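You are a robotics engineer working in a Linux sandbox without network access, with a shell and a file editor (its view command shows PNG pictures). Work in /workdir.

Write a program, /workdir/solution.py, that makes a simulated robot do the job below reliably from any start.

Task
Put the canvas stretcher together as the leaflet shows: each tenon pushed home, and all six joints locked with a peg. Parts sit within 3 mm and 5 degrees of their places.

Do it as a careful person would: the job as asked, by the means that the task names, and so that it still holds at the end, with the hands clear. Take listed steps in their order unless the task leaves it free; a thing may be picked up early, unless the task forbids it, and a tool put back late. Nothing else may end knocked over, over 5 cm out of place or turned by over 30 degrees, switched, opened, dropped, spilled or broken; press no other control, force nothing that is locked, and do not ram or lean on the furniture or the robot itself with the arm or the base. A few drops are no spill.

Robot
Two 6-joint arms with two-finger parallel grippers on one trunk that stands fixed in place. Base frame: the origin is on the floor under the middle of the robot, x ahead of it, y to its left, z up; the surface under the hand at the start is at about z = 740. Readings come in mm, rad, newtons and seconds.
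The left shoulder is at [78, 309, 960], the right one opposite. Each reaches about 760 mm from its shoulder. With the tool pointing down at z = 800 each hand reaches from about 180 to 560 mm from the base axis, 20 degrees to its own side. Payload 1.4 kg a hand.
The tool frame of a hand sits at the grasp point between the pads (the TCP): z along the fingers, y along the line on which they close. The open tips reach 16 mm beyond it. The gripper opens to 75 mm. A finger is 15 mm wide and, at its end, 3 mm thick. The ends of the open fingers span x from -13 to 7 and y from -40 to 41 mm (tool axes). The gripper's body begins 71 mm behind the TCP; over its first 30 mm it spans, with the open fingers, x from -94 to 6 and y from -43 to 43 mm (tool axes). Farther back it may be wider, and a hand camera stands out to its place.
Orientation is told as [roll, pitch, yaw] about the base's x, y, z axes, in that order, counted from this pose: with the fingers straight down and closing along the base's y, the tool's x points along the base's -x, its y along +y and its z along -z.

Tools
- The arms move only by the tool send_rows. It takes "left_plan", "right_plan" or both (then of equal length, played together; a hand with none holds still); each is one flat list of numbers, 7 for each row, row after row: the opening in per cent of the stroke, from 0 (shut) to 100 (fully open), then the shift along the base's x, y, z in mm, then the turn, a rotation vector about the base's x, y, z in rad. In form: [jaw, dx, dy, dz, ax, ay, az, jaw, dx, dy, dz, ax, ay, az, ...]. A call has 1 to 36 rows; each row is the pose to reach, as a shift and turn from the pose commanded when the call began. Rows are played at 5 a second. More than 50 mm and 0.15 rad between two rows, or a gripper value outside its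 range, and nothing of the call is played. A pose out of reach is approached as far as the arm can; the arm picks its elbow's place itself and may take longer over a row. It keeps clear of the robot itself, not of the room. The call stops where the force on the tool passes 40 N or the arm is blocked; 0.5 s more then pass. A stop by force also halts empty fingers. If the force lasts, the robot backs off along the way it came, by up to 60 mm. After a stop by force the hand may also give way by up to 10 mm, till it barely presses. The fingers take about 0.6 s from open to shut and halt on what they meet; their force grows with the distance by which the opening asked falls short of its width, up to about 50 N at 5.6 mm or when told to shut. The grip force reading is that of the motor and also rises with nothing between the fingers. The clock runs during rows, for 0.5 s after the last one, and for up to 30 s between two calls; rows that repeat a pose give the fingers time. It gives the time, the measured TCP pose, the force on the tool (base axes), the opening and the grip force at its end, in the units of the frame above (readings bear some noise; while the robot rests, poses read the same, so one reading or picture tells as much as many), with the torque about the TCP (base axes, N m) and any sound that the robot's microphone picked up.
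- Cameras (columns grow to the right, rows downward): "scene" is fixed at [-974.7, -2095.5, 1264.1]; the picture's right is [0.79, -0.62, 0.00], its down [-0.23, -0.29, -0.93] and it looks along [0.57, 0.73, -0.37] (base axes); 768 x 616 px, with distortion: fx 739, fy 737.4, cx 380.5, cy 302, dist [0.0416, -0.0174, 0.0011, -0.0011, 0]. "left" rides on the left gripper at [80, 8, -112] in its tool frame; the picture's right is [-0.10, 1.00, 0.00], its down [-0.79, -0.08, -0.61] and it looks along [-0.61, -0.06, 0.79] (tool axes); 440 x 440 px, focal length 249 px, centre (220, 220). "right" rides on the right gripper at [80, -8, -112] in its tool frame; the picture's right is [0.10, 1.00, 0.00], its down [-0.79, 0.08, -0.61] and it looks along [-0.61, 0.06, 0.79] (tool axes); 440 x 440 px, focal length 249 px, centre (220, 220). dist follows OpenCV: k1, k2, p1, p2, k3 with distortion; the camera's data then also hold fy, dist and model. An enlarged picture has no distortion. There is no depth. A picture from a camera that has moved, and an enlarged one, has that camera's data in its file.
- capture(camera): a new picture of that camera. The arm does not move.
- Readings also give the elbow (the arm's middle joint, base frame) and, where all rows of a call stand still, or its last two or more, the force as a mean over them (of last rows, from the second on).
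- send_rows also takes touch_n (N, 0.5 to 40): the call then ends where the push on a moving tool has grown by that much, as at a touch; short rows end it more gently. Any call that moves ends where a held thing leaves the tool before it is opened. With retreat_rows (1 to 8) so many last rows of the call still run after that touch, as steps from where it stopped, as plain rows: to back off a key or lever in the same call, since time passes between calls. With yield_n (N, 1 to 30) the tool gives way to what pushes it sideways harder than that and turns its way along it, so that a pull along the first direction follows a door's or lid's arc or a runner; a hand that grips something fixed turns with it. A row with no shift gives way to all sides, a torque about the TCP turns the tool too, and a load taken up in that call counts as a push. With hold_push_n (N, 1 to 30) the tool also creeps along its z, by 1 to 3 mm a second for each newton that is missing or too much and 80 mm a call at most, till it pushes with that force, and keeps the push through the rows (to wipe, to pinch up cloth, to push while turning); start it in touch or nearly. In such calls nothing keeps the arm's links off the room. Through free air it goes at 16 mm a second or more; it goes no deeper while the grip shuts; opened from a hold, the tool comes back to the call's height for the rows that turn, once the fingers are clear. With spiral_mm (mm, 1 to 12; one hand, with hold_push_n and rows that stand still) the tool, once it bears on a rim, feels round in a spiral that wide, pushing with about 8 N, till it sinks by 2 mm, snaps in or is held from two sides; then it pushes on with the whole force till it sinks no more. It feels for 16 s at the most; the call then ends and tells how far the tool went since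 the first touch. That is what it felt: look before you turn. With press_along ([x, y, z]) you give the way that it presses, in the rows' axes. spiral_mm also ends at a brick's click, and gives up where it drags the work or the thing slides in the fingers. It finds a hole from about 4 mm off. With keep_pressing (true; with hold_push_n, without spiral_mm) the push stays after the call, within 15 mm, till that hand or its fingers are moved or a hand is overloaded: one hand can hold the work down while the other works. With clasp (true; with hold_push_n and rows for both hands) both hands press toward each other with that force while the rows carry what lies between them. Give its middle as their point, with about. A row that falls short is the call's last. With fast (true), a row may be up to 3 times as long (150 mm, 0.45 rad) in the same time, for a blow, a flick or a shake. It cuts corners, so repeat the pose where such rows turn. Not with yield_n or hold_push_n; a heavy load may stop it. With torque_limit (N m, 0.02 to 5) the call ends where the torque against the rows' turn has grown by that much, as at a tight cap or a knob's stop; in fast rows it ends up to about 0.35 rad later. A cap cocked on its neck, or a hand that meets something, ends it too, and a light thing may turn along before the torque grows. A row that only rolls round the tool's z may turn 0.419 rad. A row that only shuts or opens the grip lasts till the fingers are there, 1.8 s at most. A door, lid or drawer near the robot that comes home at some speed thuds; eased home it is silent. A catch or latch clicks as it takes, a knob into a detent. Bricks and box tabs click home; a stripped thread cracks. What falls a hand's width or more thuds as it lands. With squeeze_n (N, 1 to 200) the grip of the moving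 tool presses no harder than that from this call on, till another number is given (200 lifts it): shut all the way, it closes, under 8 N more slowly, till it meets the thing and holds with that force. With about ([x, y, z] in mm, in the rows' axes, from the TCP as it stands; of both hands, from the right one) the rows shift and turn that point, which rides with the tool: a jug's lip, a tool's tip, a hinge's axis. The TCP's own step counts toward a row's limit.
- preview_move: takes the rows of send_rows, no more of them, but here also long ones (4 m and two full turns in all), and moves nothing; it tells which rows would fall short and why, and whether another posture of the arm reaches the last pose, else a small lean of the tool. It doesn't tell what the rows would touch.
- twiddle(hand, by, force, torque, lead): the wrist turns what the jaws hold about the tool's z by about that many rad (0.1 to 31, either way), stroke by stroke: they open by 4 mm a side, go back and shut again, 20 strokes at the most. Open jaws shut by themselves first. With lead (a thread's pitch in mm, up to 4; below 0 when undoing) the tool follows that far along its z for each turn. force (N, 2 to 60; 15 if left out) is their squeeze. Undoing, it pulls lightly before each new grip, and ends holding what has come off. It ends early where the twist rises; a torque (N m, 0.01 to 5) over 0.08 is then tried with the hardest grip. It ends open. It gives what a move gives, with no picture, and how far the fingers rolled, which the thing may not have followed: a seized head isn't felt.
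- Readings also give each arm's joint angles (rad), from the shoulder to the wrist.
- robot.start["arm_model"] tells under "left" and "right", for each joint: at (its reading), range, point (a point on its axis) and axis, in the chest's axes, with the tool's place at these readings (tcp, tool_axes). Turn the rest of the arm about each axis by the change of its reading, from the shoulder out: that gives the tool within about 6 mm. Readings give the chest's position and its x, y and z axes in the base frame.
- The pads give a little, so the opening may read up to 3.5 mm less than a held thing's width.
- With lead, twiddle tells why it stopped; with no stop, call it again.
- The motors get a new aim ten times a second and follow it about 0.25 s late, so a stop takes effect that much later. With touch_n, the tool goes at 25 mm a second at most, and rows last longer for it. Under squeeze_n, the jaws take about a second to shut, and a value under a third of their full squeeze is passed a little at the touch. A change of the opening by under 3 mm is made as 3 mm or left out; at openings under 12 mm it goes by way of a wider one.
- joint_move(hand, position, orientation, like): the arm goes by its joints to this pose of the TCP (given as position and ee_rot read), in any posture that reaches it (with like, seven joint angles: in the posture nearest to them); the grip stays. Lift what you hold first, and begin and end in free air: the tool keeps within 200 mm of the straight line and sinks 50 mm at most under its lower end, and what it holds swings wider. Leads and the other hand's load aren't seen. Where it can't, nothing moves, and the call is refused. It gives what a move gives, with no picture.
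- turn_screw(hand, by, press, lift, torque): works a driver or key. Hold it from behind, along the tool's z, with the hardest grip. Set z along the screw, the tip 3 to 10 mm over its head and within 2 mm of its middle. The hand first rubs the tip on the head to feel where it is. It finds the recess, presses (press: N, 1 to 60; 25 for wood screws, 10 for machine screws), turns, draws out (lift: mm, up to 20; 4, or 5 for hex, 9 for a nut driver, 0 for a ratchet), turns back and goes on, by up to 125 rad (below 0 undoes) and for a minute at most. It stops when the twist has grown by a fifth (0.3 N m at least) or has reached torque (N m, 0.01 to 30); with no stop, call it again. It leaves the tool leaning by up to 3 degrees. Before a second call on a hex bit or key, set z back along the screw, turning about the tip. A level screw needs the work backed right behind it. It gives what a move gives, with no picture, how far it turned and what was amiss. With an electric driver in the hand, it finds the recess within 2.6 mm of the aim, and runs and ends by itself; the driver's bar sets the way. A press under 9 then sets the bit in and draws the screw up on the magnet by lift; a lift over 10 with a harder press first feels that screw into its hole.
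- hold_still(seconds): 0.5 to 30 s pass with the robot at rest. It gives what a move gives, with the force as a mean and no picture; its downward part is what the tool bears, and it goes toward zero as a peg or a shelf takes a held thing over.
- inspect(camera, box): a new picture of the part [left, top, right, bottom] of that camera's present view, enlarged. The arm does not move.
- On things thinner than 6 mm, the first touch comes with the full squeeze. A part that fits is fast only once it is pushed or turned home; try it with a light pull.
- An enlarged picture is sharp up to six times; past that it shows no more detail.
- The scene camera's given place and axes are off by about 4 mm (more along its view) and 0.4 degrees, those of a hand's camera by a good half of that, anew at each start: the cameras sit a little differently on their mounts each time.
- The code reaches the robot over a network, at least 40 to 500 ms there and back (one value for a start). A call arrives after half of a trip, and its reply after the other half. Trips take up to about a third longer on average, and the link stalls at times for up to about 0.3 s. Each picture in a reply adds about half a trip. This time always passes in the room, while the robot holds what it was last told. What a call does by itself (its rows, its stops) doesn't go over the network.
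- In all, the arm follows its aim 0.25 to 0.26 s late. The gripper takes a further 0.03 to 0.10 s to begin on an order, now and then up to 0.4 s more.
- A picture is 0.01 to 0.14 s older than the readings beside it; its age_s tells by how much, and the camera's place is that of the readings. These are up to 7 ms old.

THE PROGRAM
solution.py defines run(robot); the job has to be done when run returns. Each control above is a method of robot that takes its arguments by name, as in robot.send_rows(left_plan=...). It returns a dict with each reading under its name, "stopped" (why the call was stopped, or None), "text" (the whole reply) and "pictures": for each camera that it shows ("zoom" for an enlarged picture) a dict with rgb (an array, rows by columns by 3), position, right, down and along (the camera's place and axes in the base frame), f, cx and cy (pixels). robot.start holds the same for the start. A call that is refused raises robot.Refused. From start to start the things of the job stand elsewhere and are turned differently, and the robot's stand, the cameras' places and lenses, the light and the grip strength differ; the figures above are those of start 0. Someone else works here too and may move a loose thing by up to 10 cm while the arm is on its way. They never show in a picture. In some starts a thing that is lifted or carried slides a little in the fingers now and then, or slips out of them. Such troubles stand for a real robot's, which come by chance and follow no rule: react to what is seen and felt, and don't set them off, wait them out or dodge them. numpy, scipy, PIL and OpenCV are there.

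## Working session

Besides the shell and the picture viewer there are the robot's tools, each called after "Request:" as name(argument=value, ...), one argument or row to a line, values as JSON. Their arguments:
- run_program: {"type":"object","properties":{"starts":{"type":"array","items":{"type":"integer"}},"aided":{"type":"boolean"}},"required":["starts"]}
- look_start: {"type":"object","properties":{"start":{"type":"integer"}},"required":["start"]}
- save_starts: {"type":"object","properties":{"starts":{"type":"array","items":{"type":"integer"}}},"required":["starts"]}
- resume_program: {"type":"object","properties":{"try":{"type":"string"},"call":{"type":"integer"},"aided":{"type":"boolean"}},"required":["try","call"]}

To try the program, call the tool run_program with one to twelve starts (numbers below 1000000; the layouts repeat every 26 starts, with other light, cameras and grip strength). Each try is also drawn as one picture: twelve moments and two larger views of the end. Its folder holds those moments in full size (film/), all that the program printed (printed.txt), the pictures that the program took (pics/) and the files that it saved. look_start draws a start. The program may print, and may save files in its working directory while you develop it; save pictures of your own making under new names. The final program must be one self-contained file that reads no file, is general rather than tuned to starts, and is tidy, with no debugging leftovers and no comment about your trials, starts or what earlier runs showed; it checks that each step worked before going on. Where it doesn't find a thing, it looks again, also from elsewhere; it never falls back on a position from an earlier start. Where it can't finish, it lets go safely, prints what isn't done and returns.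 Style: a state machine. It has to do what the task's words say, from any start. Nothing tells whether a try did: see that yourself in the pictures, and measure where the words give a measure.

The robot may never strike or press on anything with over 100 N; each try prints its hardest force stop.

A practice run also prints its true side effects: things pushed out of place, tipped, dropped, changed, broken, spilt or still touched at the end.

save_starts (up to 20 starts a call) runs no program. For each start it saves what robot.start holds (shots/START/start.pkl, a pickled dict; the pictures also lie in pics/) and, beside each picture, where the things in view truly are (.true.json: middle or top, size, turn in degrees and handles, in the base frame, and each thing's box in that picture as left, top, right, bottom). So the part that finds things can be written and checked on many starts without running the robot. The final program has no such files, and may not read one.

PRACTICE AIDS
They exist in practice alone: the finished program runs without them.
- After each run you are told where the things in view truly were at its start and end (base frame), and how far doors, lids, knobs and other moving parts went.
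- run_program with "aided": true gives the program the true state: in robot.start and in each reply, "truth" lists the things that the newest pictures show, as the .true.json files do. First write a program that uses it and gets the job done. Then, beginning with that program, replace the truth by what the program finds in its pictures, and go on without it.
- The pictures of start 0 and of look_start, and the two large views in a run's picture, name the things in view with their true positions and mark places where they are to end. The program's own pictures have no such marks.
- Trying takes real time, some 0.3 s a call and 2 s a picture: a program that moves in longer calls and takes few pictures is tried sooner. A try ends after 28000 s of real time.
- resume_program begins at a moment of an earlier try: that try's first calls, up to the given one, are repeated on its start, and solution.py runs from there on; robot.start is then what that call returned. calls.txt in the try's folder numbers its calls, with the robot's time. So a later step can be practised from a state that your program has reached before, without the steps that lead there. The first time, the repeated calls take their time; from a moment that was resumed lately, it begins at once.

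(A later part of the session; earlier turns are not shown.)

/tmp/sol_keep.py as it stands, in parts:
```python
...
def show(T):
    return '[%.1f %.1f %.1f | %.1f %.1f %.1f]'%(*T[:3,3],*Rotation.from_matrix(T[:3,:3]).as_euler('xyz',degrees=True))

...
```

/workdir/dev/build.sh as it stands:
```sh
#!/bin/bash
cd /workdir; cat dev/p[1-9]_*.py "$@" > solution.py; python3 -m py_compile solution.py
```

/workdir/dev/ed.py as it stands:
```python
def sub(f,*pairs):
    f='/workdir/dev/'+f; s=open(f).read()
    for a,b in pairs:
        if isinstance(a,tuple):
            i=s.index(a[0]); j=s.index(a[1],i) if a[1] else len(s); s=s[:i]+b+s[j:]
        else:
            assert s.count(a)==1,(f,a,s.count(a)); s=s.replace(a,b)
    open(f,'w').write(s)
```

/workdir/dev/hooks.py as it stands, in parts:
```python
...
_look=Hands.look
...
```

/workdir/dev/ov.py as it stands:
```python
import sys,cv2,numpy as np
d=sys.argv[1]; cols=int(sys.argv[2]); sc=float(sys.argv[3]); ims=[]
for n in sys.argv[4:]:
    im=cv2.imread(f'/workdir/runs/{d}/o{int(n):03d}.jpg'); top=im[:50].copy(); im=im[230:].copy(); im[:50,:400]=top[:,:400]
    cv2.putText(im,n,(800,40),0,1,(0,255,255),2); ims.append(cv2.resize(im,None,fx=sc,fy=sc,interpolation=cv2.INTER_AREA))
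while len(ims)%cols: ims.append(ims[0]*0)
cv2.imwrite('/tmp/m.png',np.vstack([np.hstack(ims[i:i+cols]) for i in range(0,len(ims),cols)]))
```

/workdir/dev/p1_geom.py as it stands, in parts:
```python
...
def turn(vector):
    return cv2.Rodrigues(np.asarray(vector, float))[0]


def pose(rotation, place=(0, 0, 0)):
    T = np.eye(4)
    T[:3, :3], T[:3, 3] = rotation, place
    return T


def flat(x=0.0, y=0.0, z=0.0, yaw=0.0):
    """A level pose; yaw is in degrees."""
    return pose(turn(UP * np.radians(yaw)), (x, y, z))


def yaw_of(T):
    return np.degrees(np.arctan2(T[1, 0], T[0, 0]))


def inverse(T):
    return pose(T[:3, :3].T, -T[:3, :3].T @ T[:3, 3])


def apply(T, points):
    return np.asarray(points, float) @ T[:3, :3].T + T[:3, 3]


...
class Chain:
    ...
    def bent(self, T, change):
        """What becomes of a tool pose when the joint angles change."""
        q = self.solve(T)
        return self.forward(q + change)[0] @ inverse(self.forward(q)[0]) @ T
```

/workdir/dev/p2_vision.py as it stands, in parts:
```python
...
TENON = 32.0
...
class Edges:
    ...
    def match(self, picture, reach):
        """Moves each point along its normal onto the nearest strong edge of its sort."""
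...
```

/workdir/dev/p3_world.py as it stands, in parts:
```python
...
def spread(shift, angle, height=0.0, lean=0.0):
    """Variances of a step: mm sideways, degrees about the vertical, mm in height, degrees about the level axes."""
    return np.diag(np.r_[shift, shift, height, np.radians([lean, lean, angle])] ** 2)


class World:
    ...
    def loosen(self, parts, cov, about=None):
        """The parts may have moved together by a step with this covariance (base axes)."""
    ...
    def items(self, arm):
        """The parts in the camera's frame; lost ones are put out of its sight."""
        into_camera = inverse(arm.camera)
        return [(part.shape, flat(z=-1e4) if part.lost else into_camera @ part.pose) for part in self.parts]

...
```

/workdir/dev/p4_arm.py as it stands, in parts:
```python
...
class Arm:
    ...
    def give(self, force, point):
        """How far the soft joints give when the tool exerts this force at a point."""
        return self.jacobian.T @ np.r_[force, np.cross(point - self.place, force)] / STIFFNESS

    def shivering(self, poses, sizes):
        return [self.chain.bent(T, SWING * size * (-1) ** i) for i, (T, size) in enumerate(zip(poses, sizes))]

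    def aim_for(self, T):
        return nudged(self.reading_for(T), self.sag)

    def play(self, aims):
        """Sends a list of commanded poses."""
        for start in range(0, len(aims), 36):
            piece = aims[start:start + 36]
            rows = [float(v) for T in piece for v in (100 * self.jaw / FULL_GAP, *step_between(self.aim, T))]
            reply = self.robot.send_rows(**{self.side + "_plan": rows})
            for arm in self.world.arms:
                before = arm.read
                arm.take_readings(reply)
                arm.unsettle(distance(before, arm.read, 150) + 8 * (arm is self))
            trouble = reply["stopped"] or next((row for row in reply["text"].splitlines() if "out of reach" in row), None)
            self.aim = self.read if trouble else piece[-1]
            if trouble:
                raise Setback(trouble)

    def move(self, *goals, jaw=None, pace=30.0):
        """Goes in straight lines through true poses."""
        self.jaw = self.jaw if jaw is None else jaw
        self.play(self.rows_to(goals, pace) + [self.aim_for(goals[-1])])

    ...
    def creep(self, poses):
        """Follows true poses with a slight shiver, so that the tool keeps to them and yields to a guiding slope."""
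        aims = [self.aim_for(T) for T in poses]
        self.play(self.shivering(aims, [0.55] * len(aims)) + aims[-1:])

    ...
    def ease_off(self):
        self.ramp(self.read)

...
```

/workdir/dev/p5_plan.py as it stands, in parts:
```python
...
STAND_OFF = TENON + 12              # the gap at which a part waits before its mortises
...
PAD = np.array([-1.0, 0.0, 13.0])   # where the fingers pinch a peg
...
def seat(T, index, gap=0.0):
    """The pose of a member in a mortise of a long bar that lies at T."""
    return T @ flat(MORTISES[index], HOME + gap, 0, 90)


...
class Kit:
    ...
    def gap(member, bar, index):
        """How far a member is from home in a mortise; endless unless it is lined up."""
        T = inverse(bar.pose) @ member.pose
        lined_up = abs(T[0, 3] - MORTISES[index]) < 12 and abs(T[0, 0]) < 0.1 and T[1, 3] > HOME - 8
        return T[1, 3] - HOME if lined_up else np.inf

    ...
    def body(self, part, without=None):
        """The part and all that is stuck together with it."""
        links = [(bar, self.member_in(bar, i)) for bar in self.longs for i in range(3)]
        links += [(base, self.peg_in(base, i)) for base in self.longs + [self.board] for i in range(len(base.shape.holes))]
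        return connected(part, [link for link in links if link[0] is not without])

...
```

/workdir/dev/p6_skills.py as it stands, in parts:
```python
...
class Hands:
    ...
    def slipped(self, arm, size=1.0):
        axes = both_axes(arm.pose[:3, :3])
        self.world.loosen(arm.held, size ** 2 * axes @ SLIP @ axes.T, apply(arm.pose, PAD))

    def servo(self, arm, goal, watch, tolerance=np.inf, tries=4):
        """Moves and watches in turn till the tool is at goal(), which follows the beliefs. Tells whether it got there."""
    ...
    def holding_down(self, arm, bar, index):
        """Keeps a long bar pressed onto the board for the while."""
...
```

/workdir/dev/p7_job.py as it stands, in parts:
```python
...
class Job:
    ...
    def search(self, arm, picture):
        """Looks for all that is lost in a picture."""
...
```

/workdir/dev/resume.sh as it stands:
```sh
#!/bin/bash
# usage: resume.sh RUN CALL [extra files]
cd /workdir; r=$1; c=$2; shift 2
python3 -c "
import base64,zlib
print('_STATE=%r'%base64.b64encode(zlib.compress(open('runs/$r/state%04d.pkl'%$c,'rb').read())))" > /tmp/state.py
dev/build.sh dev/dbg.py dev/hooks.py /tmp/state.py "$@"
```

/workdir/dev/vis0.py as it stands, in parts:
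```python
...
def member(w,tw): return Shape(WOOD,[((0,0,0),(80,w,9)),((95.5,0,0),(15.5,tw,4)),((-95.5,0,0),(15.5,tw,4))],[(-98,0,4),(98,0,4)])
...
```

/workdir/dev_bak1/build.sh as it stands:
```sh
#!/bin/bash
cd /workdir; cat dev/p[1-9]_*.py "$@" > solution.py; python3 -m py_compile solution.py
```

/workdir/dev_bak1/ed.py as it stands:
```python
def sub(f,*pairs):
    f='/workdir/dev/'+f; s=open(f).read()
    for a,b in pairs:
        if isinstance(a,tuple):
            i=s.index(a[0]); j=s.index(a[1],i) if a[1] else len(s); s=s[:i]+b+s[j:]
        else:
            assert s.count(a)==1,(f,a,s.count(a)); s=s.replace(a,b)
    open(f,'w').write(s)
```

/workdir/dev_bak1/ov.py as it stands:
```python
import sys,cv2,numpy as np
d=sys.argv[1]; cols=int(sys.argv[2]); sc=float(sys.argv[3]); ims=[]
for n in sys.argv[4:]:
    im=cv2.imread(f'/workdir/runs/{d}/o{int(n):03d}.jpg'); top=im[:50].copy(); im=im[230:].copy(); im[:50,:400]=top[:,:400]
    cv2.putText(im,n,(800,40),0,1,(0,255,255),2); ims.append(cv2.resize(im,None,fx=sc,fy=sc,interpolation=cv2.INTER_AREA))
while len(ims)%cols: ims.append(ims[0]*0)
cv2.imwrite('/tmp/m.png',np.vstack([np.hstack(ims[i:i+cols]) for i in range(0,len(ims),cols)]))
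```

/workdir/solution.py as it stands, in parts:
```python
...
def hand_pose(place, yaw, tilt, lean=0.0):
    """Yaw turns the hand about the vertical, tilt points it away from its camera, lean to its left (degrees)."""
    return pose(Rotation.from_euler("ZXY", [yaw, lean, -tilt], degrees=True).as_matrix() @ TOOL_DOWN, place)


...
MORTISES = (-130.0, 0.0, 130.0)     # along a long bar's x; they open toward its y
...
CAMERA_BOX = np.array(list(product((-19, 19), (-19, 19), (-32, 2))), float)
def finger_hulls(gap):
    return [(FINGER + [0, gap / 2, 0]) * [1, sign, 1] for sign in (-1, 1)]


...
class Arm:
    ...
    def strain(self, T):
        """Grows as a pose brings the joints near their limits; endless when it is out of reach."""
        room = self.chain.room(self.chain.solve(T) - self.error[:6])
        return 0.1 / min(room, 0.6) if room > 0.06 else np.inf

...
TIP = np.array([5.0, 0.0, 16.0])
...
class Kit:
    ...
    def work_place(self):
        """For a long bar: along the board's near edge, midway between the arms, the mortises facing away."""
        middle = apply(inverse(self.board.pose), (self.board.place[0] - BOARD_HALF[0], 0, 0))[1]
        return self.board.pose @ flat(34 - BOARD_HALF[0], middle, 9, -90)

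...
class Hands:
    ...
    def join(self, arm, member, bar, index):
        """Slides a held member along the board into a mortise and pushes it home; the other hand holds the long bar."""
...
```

View /workdir/runs/024_start4/film.png

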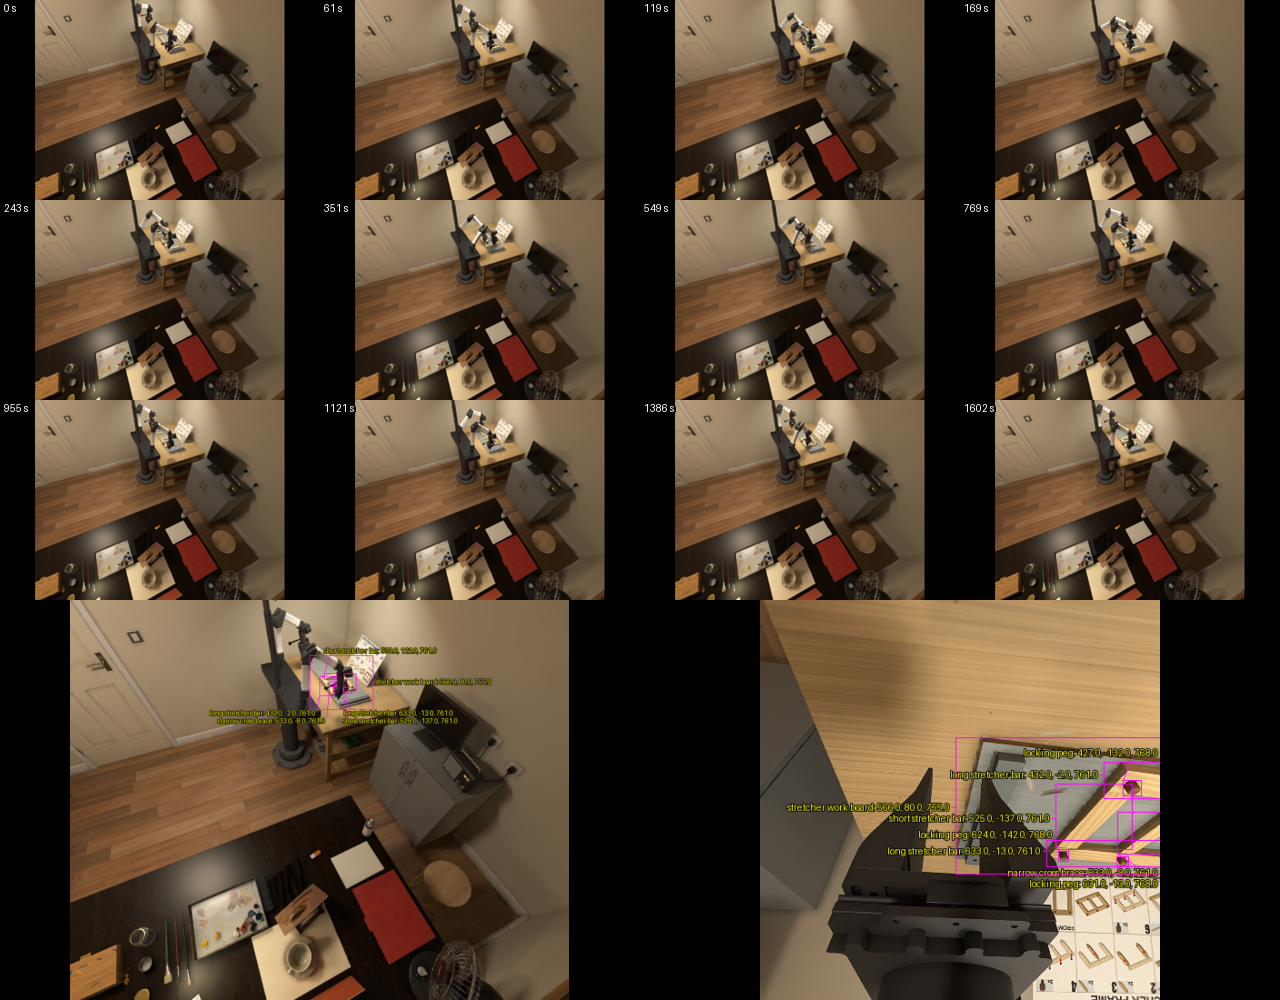

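```bash
cd /workdir; cat > dev/sum.sh <<'E'
#!/bin/bash
# short summary of a run
grep "==\|  seam\|Setb\|STOP\|servo f\|lost: \['\|Traceback\|Error" runs/$1/printed.txt | grep -v "choose" | sed -E 's/ \| -?0\.0 -?0\.0//g; s/ 761\.0//g; s/\.[0-9]//g; s/== call //; s/ hold \[([-0-9]+) 0 10 \| 180 ([0-9]+) ([-0-9]+)\]/ o\1 t\2 f\3/' | cut -c1-${2:-130}
E
chmod +x dev/sum.sh; dev/sum.sh 024_start0
```

```text
0 t 0 survey
14 t 56 lay L1[434 73 -89] [423 0 -89]
14 t 56 move s4+0[549 -150 0] right o0 t22 f180 -> [509 -5 90]
34 t 102 lay L1[434 79 -89] [425 0 -89]
34 t 102 move L1+0[434 79 -89] left o0 t22 f180 -> [425 0 -89]
54 t 148 fit L1[425 -1 -89] 0
102 t 247 check L1[427 -3 -90] 0
     seam 0 believed 0
106 t 256 fit L1[427 -3 -90] 2
Setback: the short bar does not go into its mortise
173 t 409 recover
178 t 414 fit L1[425 -3 -90] 2
Setback: the short bar does not go into its mortise
254 t 581 recover
259 t 586 fit L1[423 -3 -91] 2
312 t 690 check L1[420 -5 -93] 2
     seam 7 believed 8
316 t 699 fit L1[420 -6 -93] 1
   SORTED OUT, lost: ['s4']
   SORTED OUT, lost: ['s4']
387 t 842 check L1[413 -4 -91] 1
     seam 0 believed 0
391 t 850 survey
405 t 886 check L1[414 -6 -91] 2
     seam 9 believed 9
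409 t 896 fit L1[414 -5 -91] 2
449 t 970 check L1[413 -7 -92] 2
     seam 0 believed 1
453 t 978 check L1[413 -6 -92] 1
     seam 0 believed 0
456 t 983 check L1[413 -6 -92] 0
     seam 6 believed 6
460 t 993 fit L1[413 -6 -92] 0
   SORTED OUT, lost: ['L2']
   SORTED OUT, lost: ['L2']
494 t 1059 check L1[413 -6 -92] 0
     seam 0 believed 0
498 t 1068 survey
512 t 1108 check L1[413 -6 -92] 2
     seam 0 believed 0
516 t 1117 check L1[413 -6 -92] 1
     seam 0 believed 1
519 t 1122 lock L1[413 -6 -92] 2
546 t 1174 lock L1[413 -7 -92] 1
Setback: a peg does not go home
577 t 1238 recover
598 t 1274 fit L1[411 -9 -92] 1
632 t 1342 check L1[410 -10 -91] 1
     seam 0 believed 0
636 t 1351 check L1[410 -10 -92] 0
     seam 0 believed 2
640 t 1361 lock L1[410 -10 -92] 1
672 t 1427 lock L1[409 -11 -91] 0
Setback: a peg does not go home
703 t 1496 recover
722 t 1531 fit L1[408 -11 -91] 0
   SORTED OUT, lost: ['L2']
   SORTED OUT, lost: ['L2']
   SORTED OUT, lost: ['L2']
   SORTED OUT, lost: ['L2']
757 t 1604 check L1[408 -11 -90] 0
     seam 0 believed 0
761 t 1612 survey
775 t 1655 lock L1[407 -11 -91] 0
803 t 1716 lay br5[507 -12 179] [568 -2 -1]
803 t 1716 move br5+6[507 -12 179] left o42 t22 f-0 -> [510 -10 89]
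   STOP stopped in row 5 (left hand): the held thing left the tool; the commanded pose is now the measured one
Setback: stopped in row 5 (left hand): the held thing left the tool; the commanded pose is now the measured one
813 t 1745 recover
816 t 1746 lay br5[500 -8 177] [568 -3 -1]
816 t 1746 move br5+6[500 -8 177] left o42 t22 f-0 -> [510 -10 89]
835 t 1790 lay br5[510 -11 88] [569 -3 -1]
835 t 1790 move br5+6[510 -11 88] right o27 t40 f180 -> [569 -3 -1]
857 t 1845 lay L2[556 323 179] [425 -0 -91]
857 t 1845 move L2+0[556 323 179] left o0 t22 f-0 -> [518 349 88]
877 t 1894 lay L2[518 350 88] [425 -0 -91]
877 t 1894 move L2+0[518 350 88] left o0 t22 f180 -> [516 228 -1]
   STOP stopped in row 12 (left hand): the held thing left the tool; the commanded pose is now the measured one
Setback: stopped in row 12 (left hand): the held thing left the tool; the commanded pose is now the measured one
889 t 1929 finish
```

```bash
cd /workdir; awk '/== call 106/,/== call 173/' runs/024_start0/printed.txt | sed -E 's/<fit|<join|<carry//g; s/bd0:[^ ]* //' | cut -c1-170 | head -60
```

```text
== call 106 t 256 choose L1[427.5 -3.6 761.0 | 0.0 -0.0 -90.1] gaps 0.9 - - pegs - - -
== call 106 t 256 fit L1[427.5 -3.6 761.0 | 0.0 -0.0 -90.1] 2
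     take s3 right [0.0 0.0 10.5 | 180.0 22.0 -0.0]
  47 R take s3:96/1.00(14/1.0)
  48 R take s3:118/1.00(29/1.0)
  49 R take s3:122/0.98(35/0.9)
  50 R take s3:99/0.97(35/0.9)
     gap 39.2 in hand [-0.4 -3.0 11.0 | 179.9 21.8 0.2]
  51 R check_hold s3:83/0.98(26/0.9)
  52 R check_hold s3:81/0.99(26/1.0)
  53 R join s3:86/0.99(26/1.0) rel [129.5 143.6 17.0 | 0.3 0.8 -89.8] F [-0.1  0.4  0.1]
  54 L holding_down<__enter__ L1:97/1.00(23/1.0)
  55 L holding_down<__enter__ L1:92/1.00(13/1.0)
  56 L watch L1:88/1.00(12/1.0) s3:53/0.89(9/1.0) rel [127.9 143.0 16.5 | 1.5 0.6 -89.8] F [-0.8 -0.1 12.5]
  57 R watch s3:86/0.98(26/0.9) rel [127.9 143.0 16.7 | 1.5 0.6 -89.8] F [ 1.2 -0.3 -0.8]
  58 L watch L1:88/1.00(12/1.0) s3:56/0.91(11/1.0) rel [131.3 139.2 1.2 | 0.3 0.4 -90.2] F [-0.8 -0.3 13.5]
  59 R watch s3:92/0.98(29/0.9) rel [130.7 139.2 1.2 | 0.2 0.3 -90.0] F [ 2.3  0.2 -1.3]
  60 L watch L1:87/1.00(12/1.0) s3:54/0.87(9/1.0) rel [127.8 129.0 4.4 | -0.3 2.0 -89.8] F [-1.5  1.2 12.3]
   SORTED OUT, lost: []
  61 R watch s3:89/0.98(26/0.9) rel [128.1 128.9 4.4 | -0.3 2.0 -89.9] F [ 0.5 -0.2 -0.6]
  62 L watch L1:87/1.00(12/1.0) s3:56/0.88(11/1.0) rel [130.1 138.5 1.9 | 0.1 0.7 -89.7] F [ 0.1 -0.3 12.4]
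  63 R watch s3:93/0.98(29/0.9) rel [129.6 138.5 1.9 | 0.0 0.6 -89.7] F [-2.5 -1.4 -1.5]
  64 L watch L1:87/1.00(12/1.0) s3:55/0.93(8/1.0) rel [128.8 129.0 4.2 | -0.6 1.9 -90.2] F [ 0.2 -0.6 13.1]
  65 R watch s3:91/0.95(29/0.9) rel [130.0 128.7 3.8 | -0.4 1.8 -90.3] F [-1.4 -1.2  0.8]
  66 L watch L1:87/1.00(12/1.0) s3:55/0.92(11/1.0) rel [129.6 139.2 2.3 | -0.2 0.4 -90.0] F [-0.5  0.8 13.3]
  67 R watch s3:89/0.98(29/0.9) rel [129.2 139.2 2.1 | -0.2 0.3 -89.8] F [-1.3 -0.3  0.1]
  68 L watch L1:88/1.00(12/1.0) s3:56/0.88(8/1.0) rel [129.8 129.1 3.4 | -0.4 1.7 -90.0] F [ 0.4 -0.5 12.8]
  69 R watch s3:88/0.94(28/0.8) rel [130.7 128.9 3.2 | -0.3 1.6 -90.2] F [-2.8 -1.3  0.1]
  70 L watch L1:88/1.00(12/1.0) s3:57/0.87(12/1.0) rel [130.4 139.0 1.8 | 0.2 0.8 -90.0] F [-0.3  0.6 13.7]
  71 R watch s3:88/0.96(28/0.9) rel [129.8 139.0 1.6 | 0.2 0.6 -89.8] F [ 3.3  1.1 -0.8]
  72 L watch L1:88/1.00(12/1.0) s3:55/0.94(8/1.0) rel [130.3 129.5 3.6 | -0.6 1.8 -89.8] F [-0.2  0.9 13.5]
  73 R watch s3:84/0.98(26/0.9) rel [131.0 129.4 3.5 | -0.6 1.8 -90.0] F [-2.9 -1.1 -1.3]
  74 L watch L1:88/1.00(12/1.0) s3:58/0.91(12/1.0) rel [128.6 138.3 1.2 | -0.3 0.7 -89.8] F [ 0.8  1.2 12.7]
  75 R watch s3:88/0.96(28/0.9) rel [127.9 138.3 1.2 | -0.3 0.6 -89.7] F [ 1.3 -0.3 -0.1]
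  76 L watch L1:88/1.00(12/1.0) s3:56/0.88(11/1.0) rel [130.6 138.7 1.1 | -0.1 0.6 -89.9] F [-0.9  0.4 13. ]
  77 R watch s3:88/0.95(28/0.9) rel [130.4 138.7 1.0 | -0.1 0.6 -89.8] F [ 0.5  0.6 -0.1]
  78 L watch L1:87/1.00(12/1.0) s3:56/0.90(8/1.0) rel [131.3 129.4 2.9 | -0.3 1.6 -90.0] F [-0.2  0.6 12.9]
  79 R watch s3:84/0.97(26/0.9) rel [131.8 129.3 2.9 | -0.2 1.6 -90.1] F [-2.9 -1.2  0.6]
  80 L watch L1:88/1.00(12/1.0) s3:56/0.90(11/1.0) rel [130.5 138.3 0.9 | 0.1 0.5 -90.0] F [-0.8  0.1 13.1]
  81 R watch s3:88/0.97(28/0.9) rel [130.3 138.3 0.8 | 0.1 0.4 -90.0] F [ 2.1  0.6 -1.1]
  82 L watch L1:88/1.00(12/1.0) s3:54/0.91(8/1.0) rel [131.6 129.5 3.5 | -0.2 1.9 -90.1] F [-1.2  0.7 13.1]
  83 R watch s3:84/0.98(25/0.9) rel [132.1 129.4 3.4 | -0.1 1.9 -90.1] F [-4.2 -3.8 -1.4]
Setback: the short bar does not go into its mortise
== call 173 t 409 recover
```

```bash
cd /workdir; cat > dev/seg.sh <<'E'
#!/bin/bash
# seg.sh RUN FROM TO : compact log of the calls between two states
awk "/== call $2 /,/== call $3 /" runs/$1/printed.txt | sed -E 's/<fit|<join|<carry|<lock|<move|<__enter__|<insert_peg//g; s/bd0:[^ ]* //; s/[Lsbrp]+[0-9]+:[0-9]+\/(0\.[89][0-9]|1\.00)\([0-9]+\/[0-9.]+\) ?//g' | cut -c1-170
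E
chmod +x dev/seg.sh; dev/seg.sh 024_start0 259 391 | grep -v " L watch" | head -70
```

```text
== call 259 t 586 choose L1[423.9 -3.8 761.0 | 0.0 -0.0 -91.6] gaps 1.3 - - pegs - - -
== call 259 t 586 fit L1[423.9 -3.8 761.0 | 0.0 -0.0 -91.6] 2
     take s3 right [0.0 0.0 10.5 | 180.0 22.0 -0.0]
  132 R take 
  133 R take 
  134 R take 
  135 R take 
     gap 39.5 in hand [0.5 -2.9 11.6 | 179.9 21.8 1.7]
  136 L holding_down 
  137 L holding_down 
  139 R watch rel [133.0 129.6 -0.1 | 1.1 0.0 -91.3] F [-1.  -0.5  0.3]
  141 R watch rel [129.8 138.1 0.5 | 0.1 0.3 -90.0] F [2.1 0.6 0.5]
  143 R watch rel [130.4 137.7 0.6 | 0.2 0.3 -90.0] F [ 0.2 -0.4 -0.5]
  145 R watch rel [129.5 138.9 1.3 | 0.1 0.8 -89.6] F [ 1.2  1.1 -0.9]
  147 R watch rel [130.2 123.7 0.7 | 0.2 0.7 -90.0] F [ 0.8  0.2 -1. ]
  149 R watch rel [130.7 115.4 4.0 | 0.6 2.4 -90.7] F [ 7.8  4.  -3.1]
  151 R watch rel [130.9 115.0 3.7 | 0.6 2.1 -90.6] F [ 4.7  0.6 -1.9]
  153 R watch rel [129.1 108.5 -0.1 | 0.4 -0.1 -89.3] F [-0.1 -1.2 -2.1]
  155 R watch rel [128.8 108.5 -0.1 | 0.4 -0.1 -89.2] F [ 4.6  1.8 -1.4]
  157 R watch rel [128.5 108.6 -0.1 | 0.2 0.1 -88.9] F [ 7.3  2.2 -1. ]
== call 312 t 690 check L1[420.3 -5.8 761.0 | 0.0 -0.0 -93.0] 2
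  158 R measure_seam<_m<check rel [127.6 108.2 -0.0 | 0.0 -0.0 -88.7] F [ 1.  -0.2  0.4]
  159 R measure_seam<_m<check rel [127.6 108.2 -0.0 | 0.0 -0.0 -88.7] F [ 1.  -0.2  0.4]
     seam 7.2 believed 8.2
== call 316 t 699 choose L1[420.2 -6.9 761.0 | 0.0 0.0 -93.2] gaps -0.0 - 8.2 pegs - - -
== call 316 t 699 fit L1[420.2 -6.9 761.0 | 0.0 0.0 -93.2] 1
     take br5 left [0.0 0.0 10.5 | 180.0 34.0 -0.0]
  160 L take 
  161 L take 
  162 L take 
  163 L take 
     gap 27.1 in hand [-0.6 2.2 12.0 | -179.6 34.0 0.2]
  164 L check_hold 
  165 L check_hold 
   SORTED OUT, lost: []
  166 L join rel [0.1 144.8 19.1 | -0.2 0.9 -90.1] F [-2.4  1.5 -0.4]
  167 R holding_down 
   SORTED OUT, lost: ['s4']
  168 R holding_down s3:86/0.77(12/1.0) br5:55/0.62(11/0.9)
  169 R watch s3:83/0.78(11/1.0) rel [-2.0 144.7 19.0 | -0.8 1.0 -89.8] F [ 0.2  0.6 12.2]
   SORTED OUT, lost: ['s4']
  171 R watch rel [-0.9 140.0 0.0 | 0.0 0.2 -90.2] F [-0.5  0.6 13.2]
  173 R watch s3:83/0.78(11/1.0) rel [0.2 139.3 2.9 | -0.0 0.4 -90.0] F [-0.2  1.  13.1]
  175 R watch s3:83/0.79(11/1.0) rel [-0.7 130.5 3.7 | 0.2 2.0 -89.5] F [ 0.2  0.  14.6]
  177 R watch s3:83/0.78(11/1.0) rel [0.0 137.8 1.3 | -0.1 0.6 -90.1] F [ 0.  -0.1 13.4]
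  179 R watch s3:83/0.78(11/1.0) rel [-0.7 139.6 1.9 | 0.0 0.5 -90.2] F [ 0.6 -0.1 14.6]
  181 R watch rel [1.1 128.7 3.4 | 0.4 1.7 -89.7] F [-0.5  0.2 13.2]
  183 R watch rel [-0.4 138.8 2.7 | 0.1 0.7 -90.1] F [ 0.2  1.3 12.6]
  185 R watch s3:83/0.77(11/1.0) rel [2.1 125.7 2.7 | 0.2 1.3 -89.9] F [ 0.4 -0.1 13.4]
  187 R watch rel [1.6 106.5 2.2 | 0.1 1.2 -89.6] F [ 0.   0.2 11.9]
  189 R watch rel [2.0 101.9 -0.2 | 0.1 -0.1 -90.2] F [-0.4 -0.7 13.9]
  191 R watch rel [2.5 100.6 -0.1 | 0.2 -0.1 -90.8] F [ 0.5 -0.4 13.7]
  193 R watch s3:83/0.70(12/1.0) rel [2.3 100.0 -0.3 | 0.1 0.0 -91.0] F [ 0.1 -0.3 13.6]
  195 R watch rel [2.0 99.1 -0.1 | 0.4 0.0 -91.1] F [-0.7  0.1 12.7]
== call 387 t 842 check L1[413.4 -4.7 761.0 | 0.0 0.0 -91.0] 1
  197 L measure_seam<_m<check rel [1.9 100.8 -0.0 | 0.0 -0.0 -90.9] F [0.7 0.7 1.4]
  198 L measure_seam<_m<check rel [1.7 100.5 -0.0 | 0.0 -0.0 -91.0] F [0.7 0.7 1.4]
     seam 0.1 believed 0.5
== call 391 t 850 choose L1[414.4 -4.7 761.0 | 0.0 0.0 -91.3] gaps 3.8 0.5 9.0 pegs - - -
```

```bash
cd /workdir; python3 - <<'E'
import sys; sys.path.insert(0,'dev')
from ed import sub
sub('p4_arm.py',
('    def play(self, aims):','    def play(self, aims, **options):'),
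('self.robot.send_rows(**{self.side + "_plan": rows})','self.robot.send_rows(**{self.side + "_plan": rows}, **options)'))
E
cat > dev/x5.py <<'E'

_PICS=False
def _join(self, arm, member, bar, index):
    world, kit = self.world, self.kit
    flip = flat(yaw=0 if member.pose[:3, 0] @ bar.pose[:3, 1] > 0 else 180)
    beside = [part for part in kit.body(bar) if part.holder is None]
    def tool(gap, height=-1.0, aside=0.0, rot=(0,0,0)):
        return seat(bar.pose, index, gap) @ flat(-112) @ pose(turn(np.radians(rot)), (0, aside, height)) @ flat(112) @ flip @ inverse(member.T)
    def watch(pushed=0.2, slip=0.3):
        world.loosen(beside, spread(2.5 * pushed, 1.2 * pushed), bar.place)
        self.slipped(arm, slip)
        for eye in (arm.other, arm):
            _look(self, eye, [bar, member])
        return kit.gap(member, bar, index)
    self.servo(arm, lambda: tool(STAND_OFF, 16), partial(self.look, arm, [bar, member]))
    with self.holding_down(arm.other, bar, index):
        watch(1)
        errs=[(0,(0,0,0)),(1.2,(1,0,0)),(-1.2,(-1,0,1)),(0,(0,1,-1))]
        for name,sq,ff in VARIANTS:
            for aside,rot in errs:
                self.servo(arm, lambda: tool(TENON + 7, 1.5, aside, rot), watch, 1.6, tries=3)
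                b0=bar.pose
                arm.move(tool(TENON+6,-1,aside,rot))
                if sq: arm.play([arm.aim]*5, squeeze_n=sq)
                r=arm.robot.send_rows(**{arm.side+'_plan':[0.0]*7}); ffo=r[arm.side+'_finger_force']; g0=r[arm.side+'_finger_gap']
                gaps=np.r_[np.linspace(TENON+5,TENON-6,12),np.linspace(TENON-8,0,14),[0]*6]
                push=arm.give(-bar.pose[:3,1]*ff, apply(arm.pose,PAD))
                aims=[arm.chain.bent(arm.aim_for(tool(g,-1,aside,rot)), push*np.clip((TENON-1-g)/6,0,1)) for g in gaps]
                arm.play(arm.shivering(aims,[0.55]*len(aims))+aims[-1:])
                g=watch(1,1)
                print('X',name,aside,rot,'fing %.1f %.1f'%(ffo,g0),'gap %.1f'%g,show(inverse(bar.pose)@member.pose),'bar',show(inverse(b0)@bar.pose)[:10],'%.1f'%yaw_of(inverse(b0)@bar.pose))
                arm.ease_off()
                arm.creep([tool(x,0) for x in np.linspace(g,TENON+14,20)])
                if sq: arm.play([arm.aim]*5, squeeze_n=200)
                g=watch(1,1)
                for _ in range(2):
                    if g<TENON+1:
                        arm.creep([tool(x,0) for x in np.linspace(g,TENON+25,20)]); g=watch(1,1)
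    raise KeyboardInterrupt
def _j(self,*a):
    try: _join(self,*a)
    except KeyboardInterrupt: raise RuntimeError('done')
Hands.join=_j
VARIANTS=[('firm0',0,0),('firm2.5',0,2.5),('soft4-2.5',4,2.5),('soft10-2.5',10,2.5)]
E
dev/resume.sh 024_start0 106 dev/x5.py
```

```text
(no output)
```

Request:
resume_program(
  try="024_start0",
  call=106,
)

```text
start 0: the program ran to its end; ended at 808 s after 263 calls; force stops 0; side effects: bar right is still touched; picture: runs/025_start0/film.png
truly, at the start (base frame, mm): long stretcher bar middle [450.0, 69.0, 761.0], turned -91.0 degrees; long stretcher bar middle [570.0, 322.0, 761.0], turned 179.0 degrees; short stretcher bar middle [560.0, -158.0, 761.0], turned -91.0 degrees; short stretcher bar middle [559.0, -243.0, 761.0], turned -91.0 degrees; narrow cross brace middle [572.0, 412.0, 761.0], turned -91.0 degrees; locking peg middle [432.0, -320.0, 768.0], turned -91.0 degrees; locking peg middle [482.0, -321.0, 768.0], turned -91.0 degrees; locking peg middle [532.0, -322.0, 768.0], turned -91.0 degrees; locking peg middle [582.0, -323.0, 768.0], turned -91.0 degrees; locking peg middle [632.0, -324.0, 768.0], turned -91.0 degrees; locking peg middle [682.0, -325.0, 768.0], turned -91.0 degrees
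truly, at the end (base frame, mm): long stretcher bar middle [430.0, -7.0, 761.0], turned -105.0 degrees; long stretcher bar middle [570.0, 322.0, 761.0], turned 179.0 degrees; short stretcher bar middle [561.0, 94.0, 761.0], turned 76.0 degrees; short stretcher bar middle [534.0, -169.0, 762.0], turned -105.0 degrees; narrow cross brace middle [571.0, 412.0, 761.0], turned -91.0 degrees; locking peg middle [432.0, -321.0, 768.0], turned -91.0 degrees; locking peg middle [482.0, -322.0, 768.0], turned -91.0 degrees; locking peg middle [532.0, -323.0, 768.0], turned -91.0 degrees; locking peg middle [582.0, -324.0, 768.0], turned -91.0 degrees; locking peg middle [632.0, -325.0, 768.0], turned -91.0 degrees; locking peg middle [682.0, -326.0, 768.0], turned -91.0 degrees; stretcher work board middle [565.0, 67.0, 755.0], turned -91.0 degrees; small cup painting middle [565.0, -130.0, 420.0], turned -90.0 degrees; stretcher leaflet middle [870.0, 60.0, 873.0], turned -90.0 degrees; small steel dipper middle [395.0, -160.0, 370.0], turned -90.0 degrees; ledge peg middle [481.0, -30.0, 371.0], turned -90.0 degrees
.0 11.2 | 0.3 5.6 -91.2] bar [0.3 -0.3  -0.0
X firm0 1.2 (1, 0, 0) fing 50.2 39.2 gap 28.4 [129.2 128.4 10.8 | -1.2 5.3 -90.8] bar [0.3 -0.1  -0.1
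   SORTED OUT, lost: []
X firm0 -1.2 (-1, 0, 1) fing 50.2 39.2 gap 14.2 [129.0 114.2 4.7 | 1.2 2.3 -89.6] bar [-0.0 -0.4 -0.1
X firm0 0 (0, 1, -1) fing 50.1 39.2 gap 28.0 [134.4 128.0 9.2 | 0.5 4.5 -92.1] bar [0.1 -0.0  0.0
X firm2.5 0 (0, 0, 0) fing 50.3 39.2 gap 2.4 [129.4 102.4 -0.1 | 0.7 -0.2 -89.9] bar [0.5 -1.6  -0.9
X firm2.5 1.2 (1, 0, 0) fing 50.4 39.4 gap 27.0 [127.6 127.0 9.2 | 0.1 4.7 -88.7] bar [-0.4 -1.9 -2.2
X firm2.5 -1.2 (-1, 0, 1) fing 50.4 39.2 gap -0.1 [129.0 99.9 0.5 | 0.9 0.2 -89.5] bar [0.5 -0.2  -0.1
X firm2.5 0 (0, 1, -1) fing 50.6 39.2 gap 20.8 [133.6 120.8 6.2 | 1.3 3.2 -91.6] bar [-0.0 -0.8 -0.6
X soft4-2.5 0 (0, 0, 0) fing 8.6 39.8 gap -1.4 [130.1 98.6 0.1 | 0.4 -0.2 -90.3] bar [0.2 -0.2  -0.1
X soft4-2.5 1.2 (1, 0, 0) fing 7.8 40.0 gap 20.3 [123.4 120.3 2.8 | -1.6 0.9 -87.0] bar [-0.6 -2.3 -3.5
   SORTED OUT, lost: []
X soft4-2.5 -1.2 (-1, 0, 1) fing 7.9 39.8 gap -0.6 [129.1 99.4 0.1 | 0.7 -0.0 -89.4] bar [0.2 -0.1  -0.2
   SORTED OUT, lost: []
X soft4-2.5 0 (0, 1, -1) fing 7.4 39.8 gap 31.8 [125.2 131.8 1.1 | -1.2 -0.6 -89.4] bar [-0.4 -2.9 -2.6
X soft10-2.5 0 (0, 0, 0) fing 12.2 39.8 gap 0.2 [130.1 100.2 0.5 | -0.0 0.5 -90.1] bar [0.1 -0.2  -0.2
X soft10-2.5 1.2 (1, 0, 0) fing 11.7 39.8 gap 32.2 [118.3 132.2 3.1 | -2.2 -1.4 -85.7] bar [-1.0 -2.6 -5.4
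X soft10-2.5 -1.2 (-1, 0, 1) fing 12.7 39.8 gap 0.5 [129.3 100.5 0.3 | 0.9 0.4 -89.5] bar [0.4 -0.1  -0.2
X soft10-2.5 0 (0, 1, -1) fing 12.4 39.8 gap 0.1 [131.1 100.1 0.3 | 0.1 0.1 -90.6] bar [0.3 -0.2  -0.3
Traceback (most recent call last):
  File "solution.py", line 1632, in _j
    try: _join(self,*a)
         ~~~~~^^^^^^^^^
  File "solution.py", line 1630, in _join
    raise KeyboardInterrupt
KeyboardInterrupt

During handling of the above exception, another exception occurred:

Traceback (most recent call last):
  File "solution.py", line 1589, in run
    job.run()
    ~~~~~~~^^
  File "solution.py", line 1330, in run
    state = state()
  File "solution.py", line 1566, in w
    return f(s,*((a) if name!='choose' else ()))
  File "solution.py", line 1435, in fit
    hands.join(leg.grip.arm, member, bar, index)
    ~~~~~~~~~~^^^^^^^^^^^^^^^^^^^^^^^^^^^^^^^^^^
  File "solution.py", line 1633, in _j
    except KeyboardInterrupt: raise RuntimeError('done')
                              ^^^^^^^^^^^^^^^^^^^^^^^^^^
RuntimeError: done
```

```bash
cd /workdir; dev/seg.sh 024_start0 803 816 | head -20; sed -n '808,816p;884,891p' runs/024_start0/calls.txt | tr '\n' ';'; python3 dev/ov.py 024_start0 4 0.42 383 384 385 386 415 416 417 409
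```

```text
== call 803 t 1716 choose L1[407.5 -11.8 761.0 | 0.0 -0.0 -90.6] gaps 0.8 0.4 -0.0 pegs -0.2 0.0 0.0
== call 803 t 1716 lay br5[507.5 -12.8 761.0 | 0.0 0.0 179.4] [568.7 -2.9 761.0 | 0.0 0.0 -1.0]
== call 803 t 1716 move br5+6[507.5 -12.8 761.0 | 0.0 0.0 179.4] left hold [42.1 0.0 10.5 | 180.0 22.0 -0.0] -> [510.5 -10.8 761.0 | 0.0 -0.0 89.0]
     take br5 left [42.1 0.0 10.5 | 180.0 22.0 -0.0]
  382 L take 
   SORTED OUT, lost: []
  383 L take 
  384 L take 
  385 L take br5:28/0.34(8/0.5)
     gap 27.1 in hand [41.7 0.8 10.9 | 179.8 21.9 0.2]
   STOP stopped in row 5 (left hand): the held thing left the tool; the commanded pose is now the measured one
Setback: stopped in row 5 (left hand): the held thing left the tool; the commanded pose is now the measured one
== call 813 t 1745 recover
  386 R recover 
  387 L recover br5:52/0.55(0/0.0)
== call 816 t 1746 choose L1[400.5 -3.8 761.0 | -0.0 0.0 -92.9] gaps 0.3 0.3 -0.3 pegs -0.0 0.0 0.0
808 1734.7 s capture;809 1739.6 s send_rows;810 1740.0 s capture;811 1742.2 s send_rows;812 1742.6 s capture;813 1745.2 s send_rows;814 1746.5 s send_rows;815 1746.9 s capture;816 1749.8 s capture;884 1917.2 s capture;885 1919.8 s send_rows;886 1920.2 s capture;887 1924.6 s send_rows;888 1925.0 s capture;889 1928.8 s send_rows;890 1930.1 s send_rows;891 1933.8 s send_rows;
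```

View /tmp/m.png

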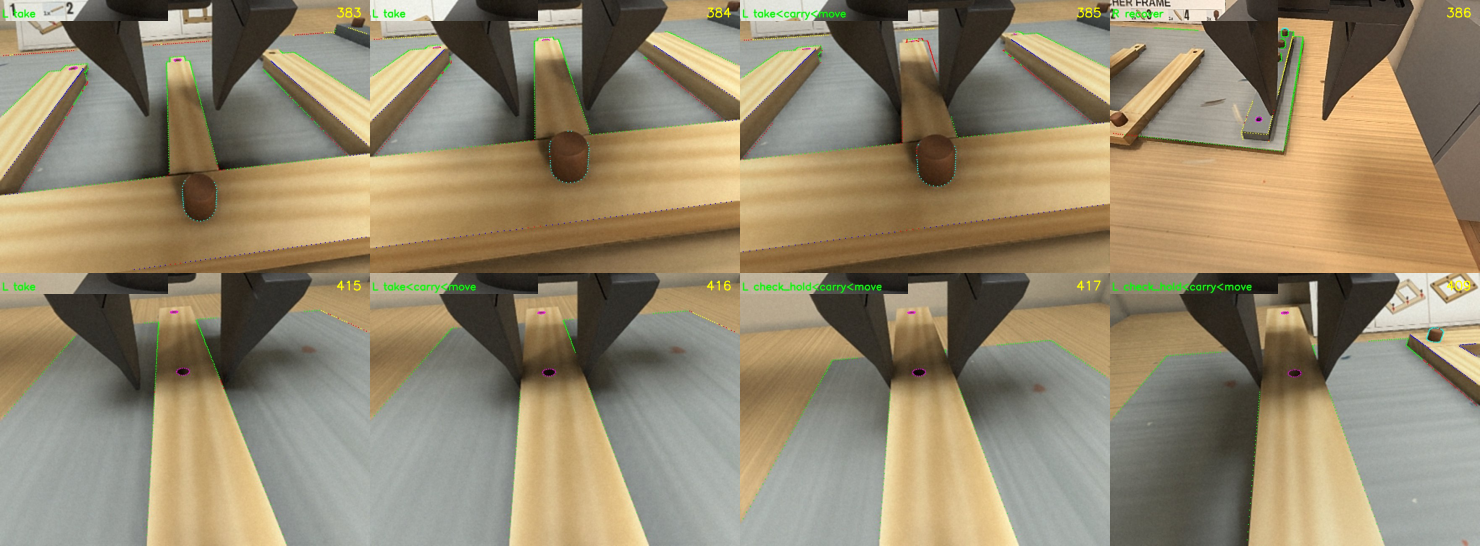

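```bash
cd /workdir; dev/build.sh; cat > /tmp/t2.py <<'E'
import pickle,sys
sys.path.insert(0,'/workdir')
from solution import *
import glob
st=pickle.load(open(sorted(glob.glob('/workdir/shots/*/start.pkl'))[0],'rb'))
class R: start=st
h=Hands(R); kit=h.kit
def cloud(hulls): return np.vstack([np.linspace(a,b,14) for hull in hulls for a,b in combinations(hull,2)])
BODY=np.array(list(product((-94,6),(-43,43),(-200,-71))),float)
def hand(arm,gap): return cloud(finger_hulls(gap)+[BODY,np.vstack([apply(arm.mount,CAMERA_BOX),(0,0,-150)])])
for bx in (572,):
  kit.board.T=flat(bx,60,752,-1); W=kit.work_place()
  arm=h.arms[1]; b=arm.other
  for index in (0,1):
   for tilt_p in (10,16,22,28):
    hold=hand_pose((-55,0,10.5),0,tilt_p)
    P=cKDTree(np.vstack([apply(seat(W,index,g)@hold,hand(arm,58)) for g in (0,20,44)]))
    row=[]
    for p in (85,100,115):
        for tilt in (35,40):
          T=W@hand_pose((MORTISES[index]+p,0,9),180,tilt)@flat(*-TIP)
          row.append('%d/%d: d%d'%(p,tilt,P.query(apply(T,hand(b,0)))[0].min()))
    print(index,tilt_p,'strain %.1f'%arm.strain(seat(W,index,44)@hold),' | '.join(row))
E
python3 /tmp/t2.py; grep -h "in hand" runs/024_start4/printed.txt | cut -c1-70 | head -8
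```

```text
0 10 strain 0.5 85/35: d10 | 85/40: d22 | 100/35: d25 | 100/40: d37 | 115/35: d40 | 115/40: d52
0 16 strain 0.2 85/35: d10 | 85/40: d22 | 100/35: d25 | 100/40: d37 | 115/35: d40 | 115/40: d52
0 22 strain 0.2 85/35: d10 | 85/40: d22 | 100/35: d25 | 100/40: d36 | 115/35: d40 | 115/40: d50
0 28 strain 0.2 85/35: d11 | 85/40: d20 | 100/35: d26 | 100/40: d35 | 115/35: d40 | 115/40: d49
1 10 strain inf 85/35: d10 | 85/40: d22 | 100/35: d25 | 100/40: d37 | 115/35: d40 | 115/40: d52
1 16 strain inf 85/35: d10 | 85/40: d22 | 100/35: d25 | 100/40: d37 | 115/35: d40 | 115/40: d52
1 22 strain inf 85/35: d10 | 85/40: d22 | 100/35: d25 | 100/40: d36 | 115/35: d40 | 115/40: d50
1 28 strain 0.3 85/35: d11 | 85/40: d20 | 100/35: d26 | 100/40: d35 | 115/35: d40 | 115/40: d49
     gap 39.2 in hand [0.2 1.4 11.9 | -179.8 34.3 -179.9]
     gap 39.6 in hand [-0.3 -2.4 12.4 | 180.0 21.9 179.7]
     gap 39.2 in hand [1.5 2.6 11.4 | -179.9 34.3 -0.4]
     gap 39.2 in hand [-0.2 1.5 11.0 | 180.0 21.8 -179.8]
     gap 27.0 in hand [0.3 -2.6 11.2 | 179.8 40.1 179.3]
     gap 39.2 in hand [0.9 1.5 11.3 | -180.0 22.1 -179.1]
     gap 39.2 in hand [-0.2 2.5 12.1 | -179.9 21.9 -1.4]
     gap 14.4 in hand [-2.9 1.3 22.1 | 179.4 9.8 179.8]
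```

```bash
cd /workdir; python3 - <<'E'
import re,glob,collections,numpy as np
d=collections.defaultdict(list)
for f in sorted(glob.glob('runs/*/printed.txt')):
    st=f.split('start')[1].split('/')[0]; cur=None
    for l in open(f):
        m=re.match(r'\s+take (\w+) (\w+) \[',l)
        if m: cur=m.groups()
        m=re.search(r'in hand \[(\S+) (\S+) (\S+) \| (\S+) (\S+) (\S+)\]',l)
        if m and cur and cur[0][0] in 'Ls':
            x,y,z,a,b,c=map(float,m.groups()); s=1 if abs(c)<90 else -1
            d[st,cur[1]].append((y*s,z,(a+360)%360-180,(c+90)%180-90))
for k,v in sorted(d.items()): print(k,len(v),np.round(np.median(v,0),1),np.round(np.std(v,0),1))
E
cat start0/pics/000_left.json | head -c 900
```

```text
('0', 'left') 6 [ 2.3 11.8 -0.1 -0.4] [0.1 1.5 0.2 0.6]
('0', 'right') 6 [-2.9 11.1 -0.1  0.8] [0.  0.5 0.1 0.8]
('2', 'left') 14 [ 2.2 10.8  0.1 -0.1] [0.4 1.3 0.2 0.5]
('2', 'right') 8 [ 1.4 11.4  0.  -0.2] [0.  0.8 0.2 0.3]
('4', 'left') 12 [ 2.4 11.8  0.  -0.4] [0.1 0.6 0.2 0.4]
('4', 'right') 7 [-1.4 11.3  0.   0.2] [0.1 0.6 0.1 0.3]
{"position": [204.8, 436.8, 1123.8], "right": [0.0992, 0.995, 0.0113], "down": [0.7858, -0.0852, 0.6127], "along": [0.6106, -0.0519, -0.7903], "f": 249.1, "cx": 220.0, "cy": 220.0, "age_s": 0.035}
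```

```bash
cd /workdir; dev/sum.sh 024_start4 110 | tail -32; grep -A40 "fit L2" runs/024_start4/printed.txt | grep "watch" | sed -E 's/<fit|<join|<carry|<lock|<move|<__enter__|<insert_peg//g; s/bd0:[^ ]* //; s/[Lsbrp]+[0-9]+:[0-9]+\/(0\.[89][0-9]|1\.00)\([0-9]+\/[0-9.]+\) ?//g' | awk 'NR%2==0' | head -14
```

```text
475 t 946 lay br5[531 -12 -3] [582 -6 178]
475 t 946 move br5+6[531 -12 -3] left o-42 t28 f180 -> [525 1 -92]
495 t 992 lay br5[525 -0 -92] [583 -5 178]
495 t 992 move br5+6[525 -0 -92] right o-12 t40 f-0 -> [583 -5 178]
   STOP stopped in row 6 (right hand): the held thing left the tool; the commanded pose is now the measured on
Setback: stopped in row 6 (right hand): the held thing left the tool; the commanded pose is now the measured o
507 t 1023 recover
510 t 1024 lay br5[517 -4 -92] [583 -5 178]
510 t 1024 move br5+6[517 -4 -92] right o-12 t40 f-0 -> [583 -5 178]
531 t 1067 lay L2[576 336 178] [439 -1 -91]
531 t 1067 move L2+0[576 336 178] left o0 t22 f-0 -> [536 361 88]
551 t 1111 lay L2[536 360 88] [440 -1 -91]
551 t 1111 move L2+0[536 360 88] left o0 t22 f180 -> [532 200 -1]
573 t 1159 lay L2[535 201 -2] [440 -1 -91]
573 t 1159 move L2+0[535 201 -2] left o15 t22 f180 -> [440 -1 -91]
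592 t 1194 fit L2[439 -2 -92] 1
        servo failed [-07  09  02] [ 03 -1.    03] sag [ 1  -08  1 ]
        servo failed [-09  17  03] [ 06 -03  01] sag [2  06 29]
Setback: left hand out of reach, approached as far as the arm can: row 3 (row 3: the arm would meet the other 
656 t 1304 recover
659 t 1305 check L2[435 -2 -93] 2
     seam 1 believed 1
663 t 1316 check L2[435 -2 -93] 1
     seam 0 believed 0
666 t 1320 check L2[435 -2 -93] 0
     seam 0 believed -0
670 t 1329 lock L2[435 -2 -93] 2
704 t 1394 lock L2[436 -2 -93] 1
735 t 1454 lock L2[435 -2 -92] 0
        servo failed [ 01 -01 -18] [-06  03 -03] sag [15 11 27]
779 t 1540 lock L2[437 -1 -92] 0
811 t 1598 finish
  283 R watch rel [-4.3 142.2 -0.2 | -0.0 -0.1 -88.1] F [-0.4 -0.6 -0.1]
  285 R watch rel [-0.6 137.4 -0.2 | -0.0 -0.1 -89.8] F [-1.8 -1.4 -0.7]
  287 R watch rel [0.6 137.9 -0.5 | 0.0 -0.2 -90.1] F [1.7 1.1 0.6]
  289 R watch rel [0.5 139.5 -0.1 | 0.1 -0.1 -90.1] F [-6.4 -3.9  0.8]
  291 R watch rel [2.4 127.6 -0.3 | -0.2 0.0 -90.7] F [1.7 1.5 0.2]
  293 R watch rel [-0.8 135.5 -0.9 | 0.2 -0.0 -89.3] F [-0.6 -0.3 -0.4]
  295 R watch rel [0.3 138.7 -0.8 | 0.2 0.0 -90.2] F [0.3 1.6 1.5]
  297 R watch rel [1.3 139.5 -0.8 | 0.3 0.0 -90.4] F [-1.5 -1.7  0.1]
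  299 R watch rel [1.4 124.7 -0.3 | 0.1 0.2 -90.5] F [1.9 1.8 1.7]
  301 R watch rel [0.4 102.3 -0.4 | 0.0 0.0 -90.4] F [-0.5 -1.6 -0.4]
  303 R watch rel [0.4 100.8 -0.4 | 0.1 0.1 -90.2] F [ 3.5  2.3 -0.1]
  305 R watch rel [0.5 101.0 -0.4 | 0.1 0.0 -90.3] F [3.3 0.4 0.4]
  307 R watch rel [0.3 101.1 -0.3 | 0.0 0.0 -90.2] F [ 4.8  1.  -0.1]
  309 R watch rel [-0.6 101.1 -0.2 | 0.1 0.0 -89.6] F [ 5.2  0.  -0.6]
```

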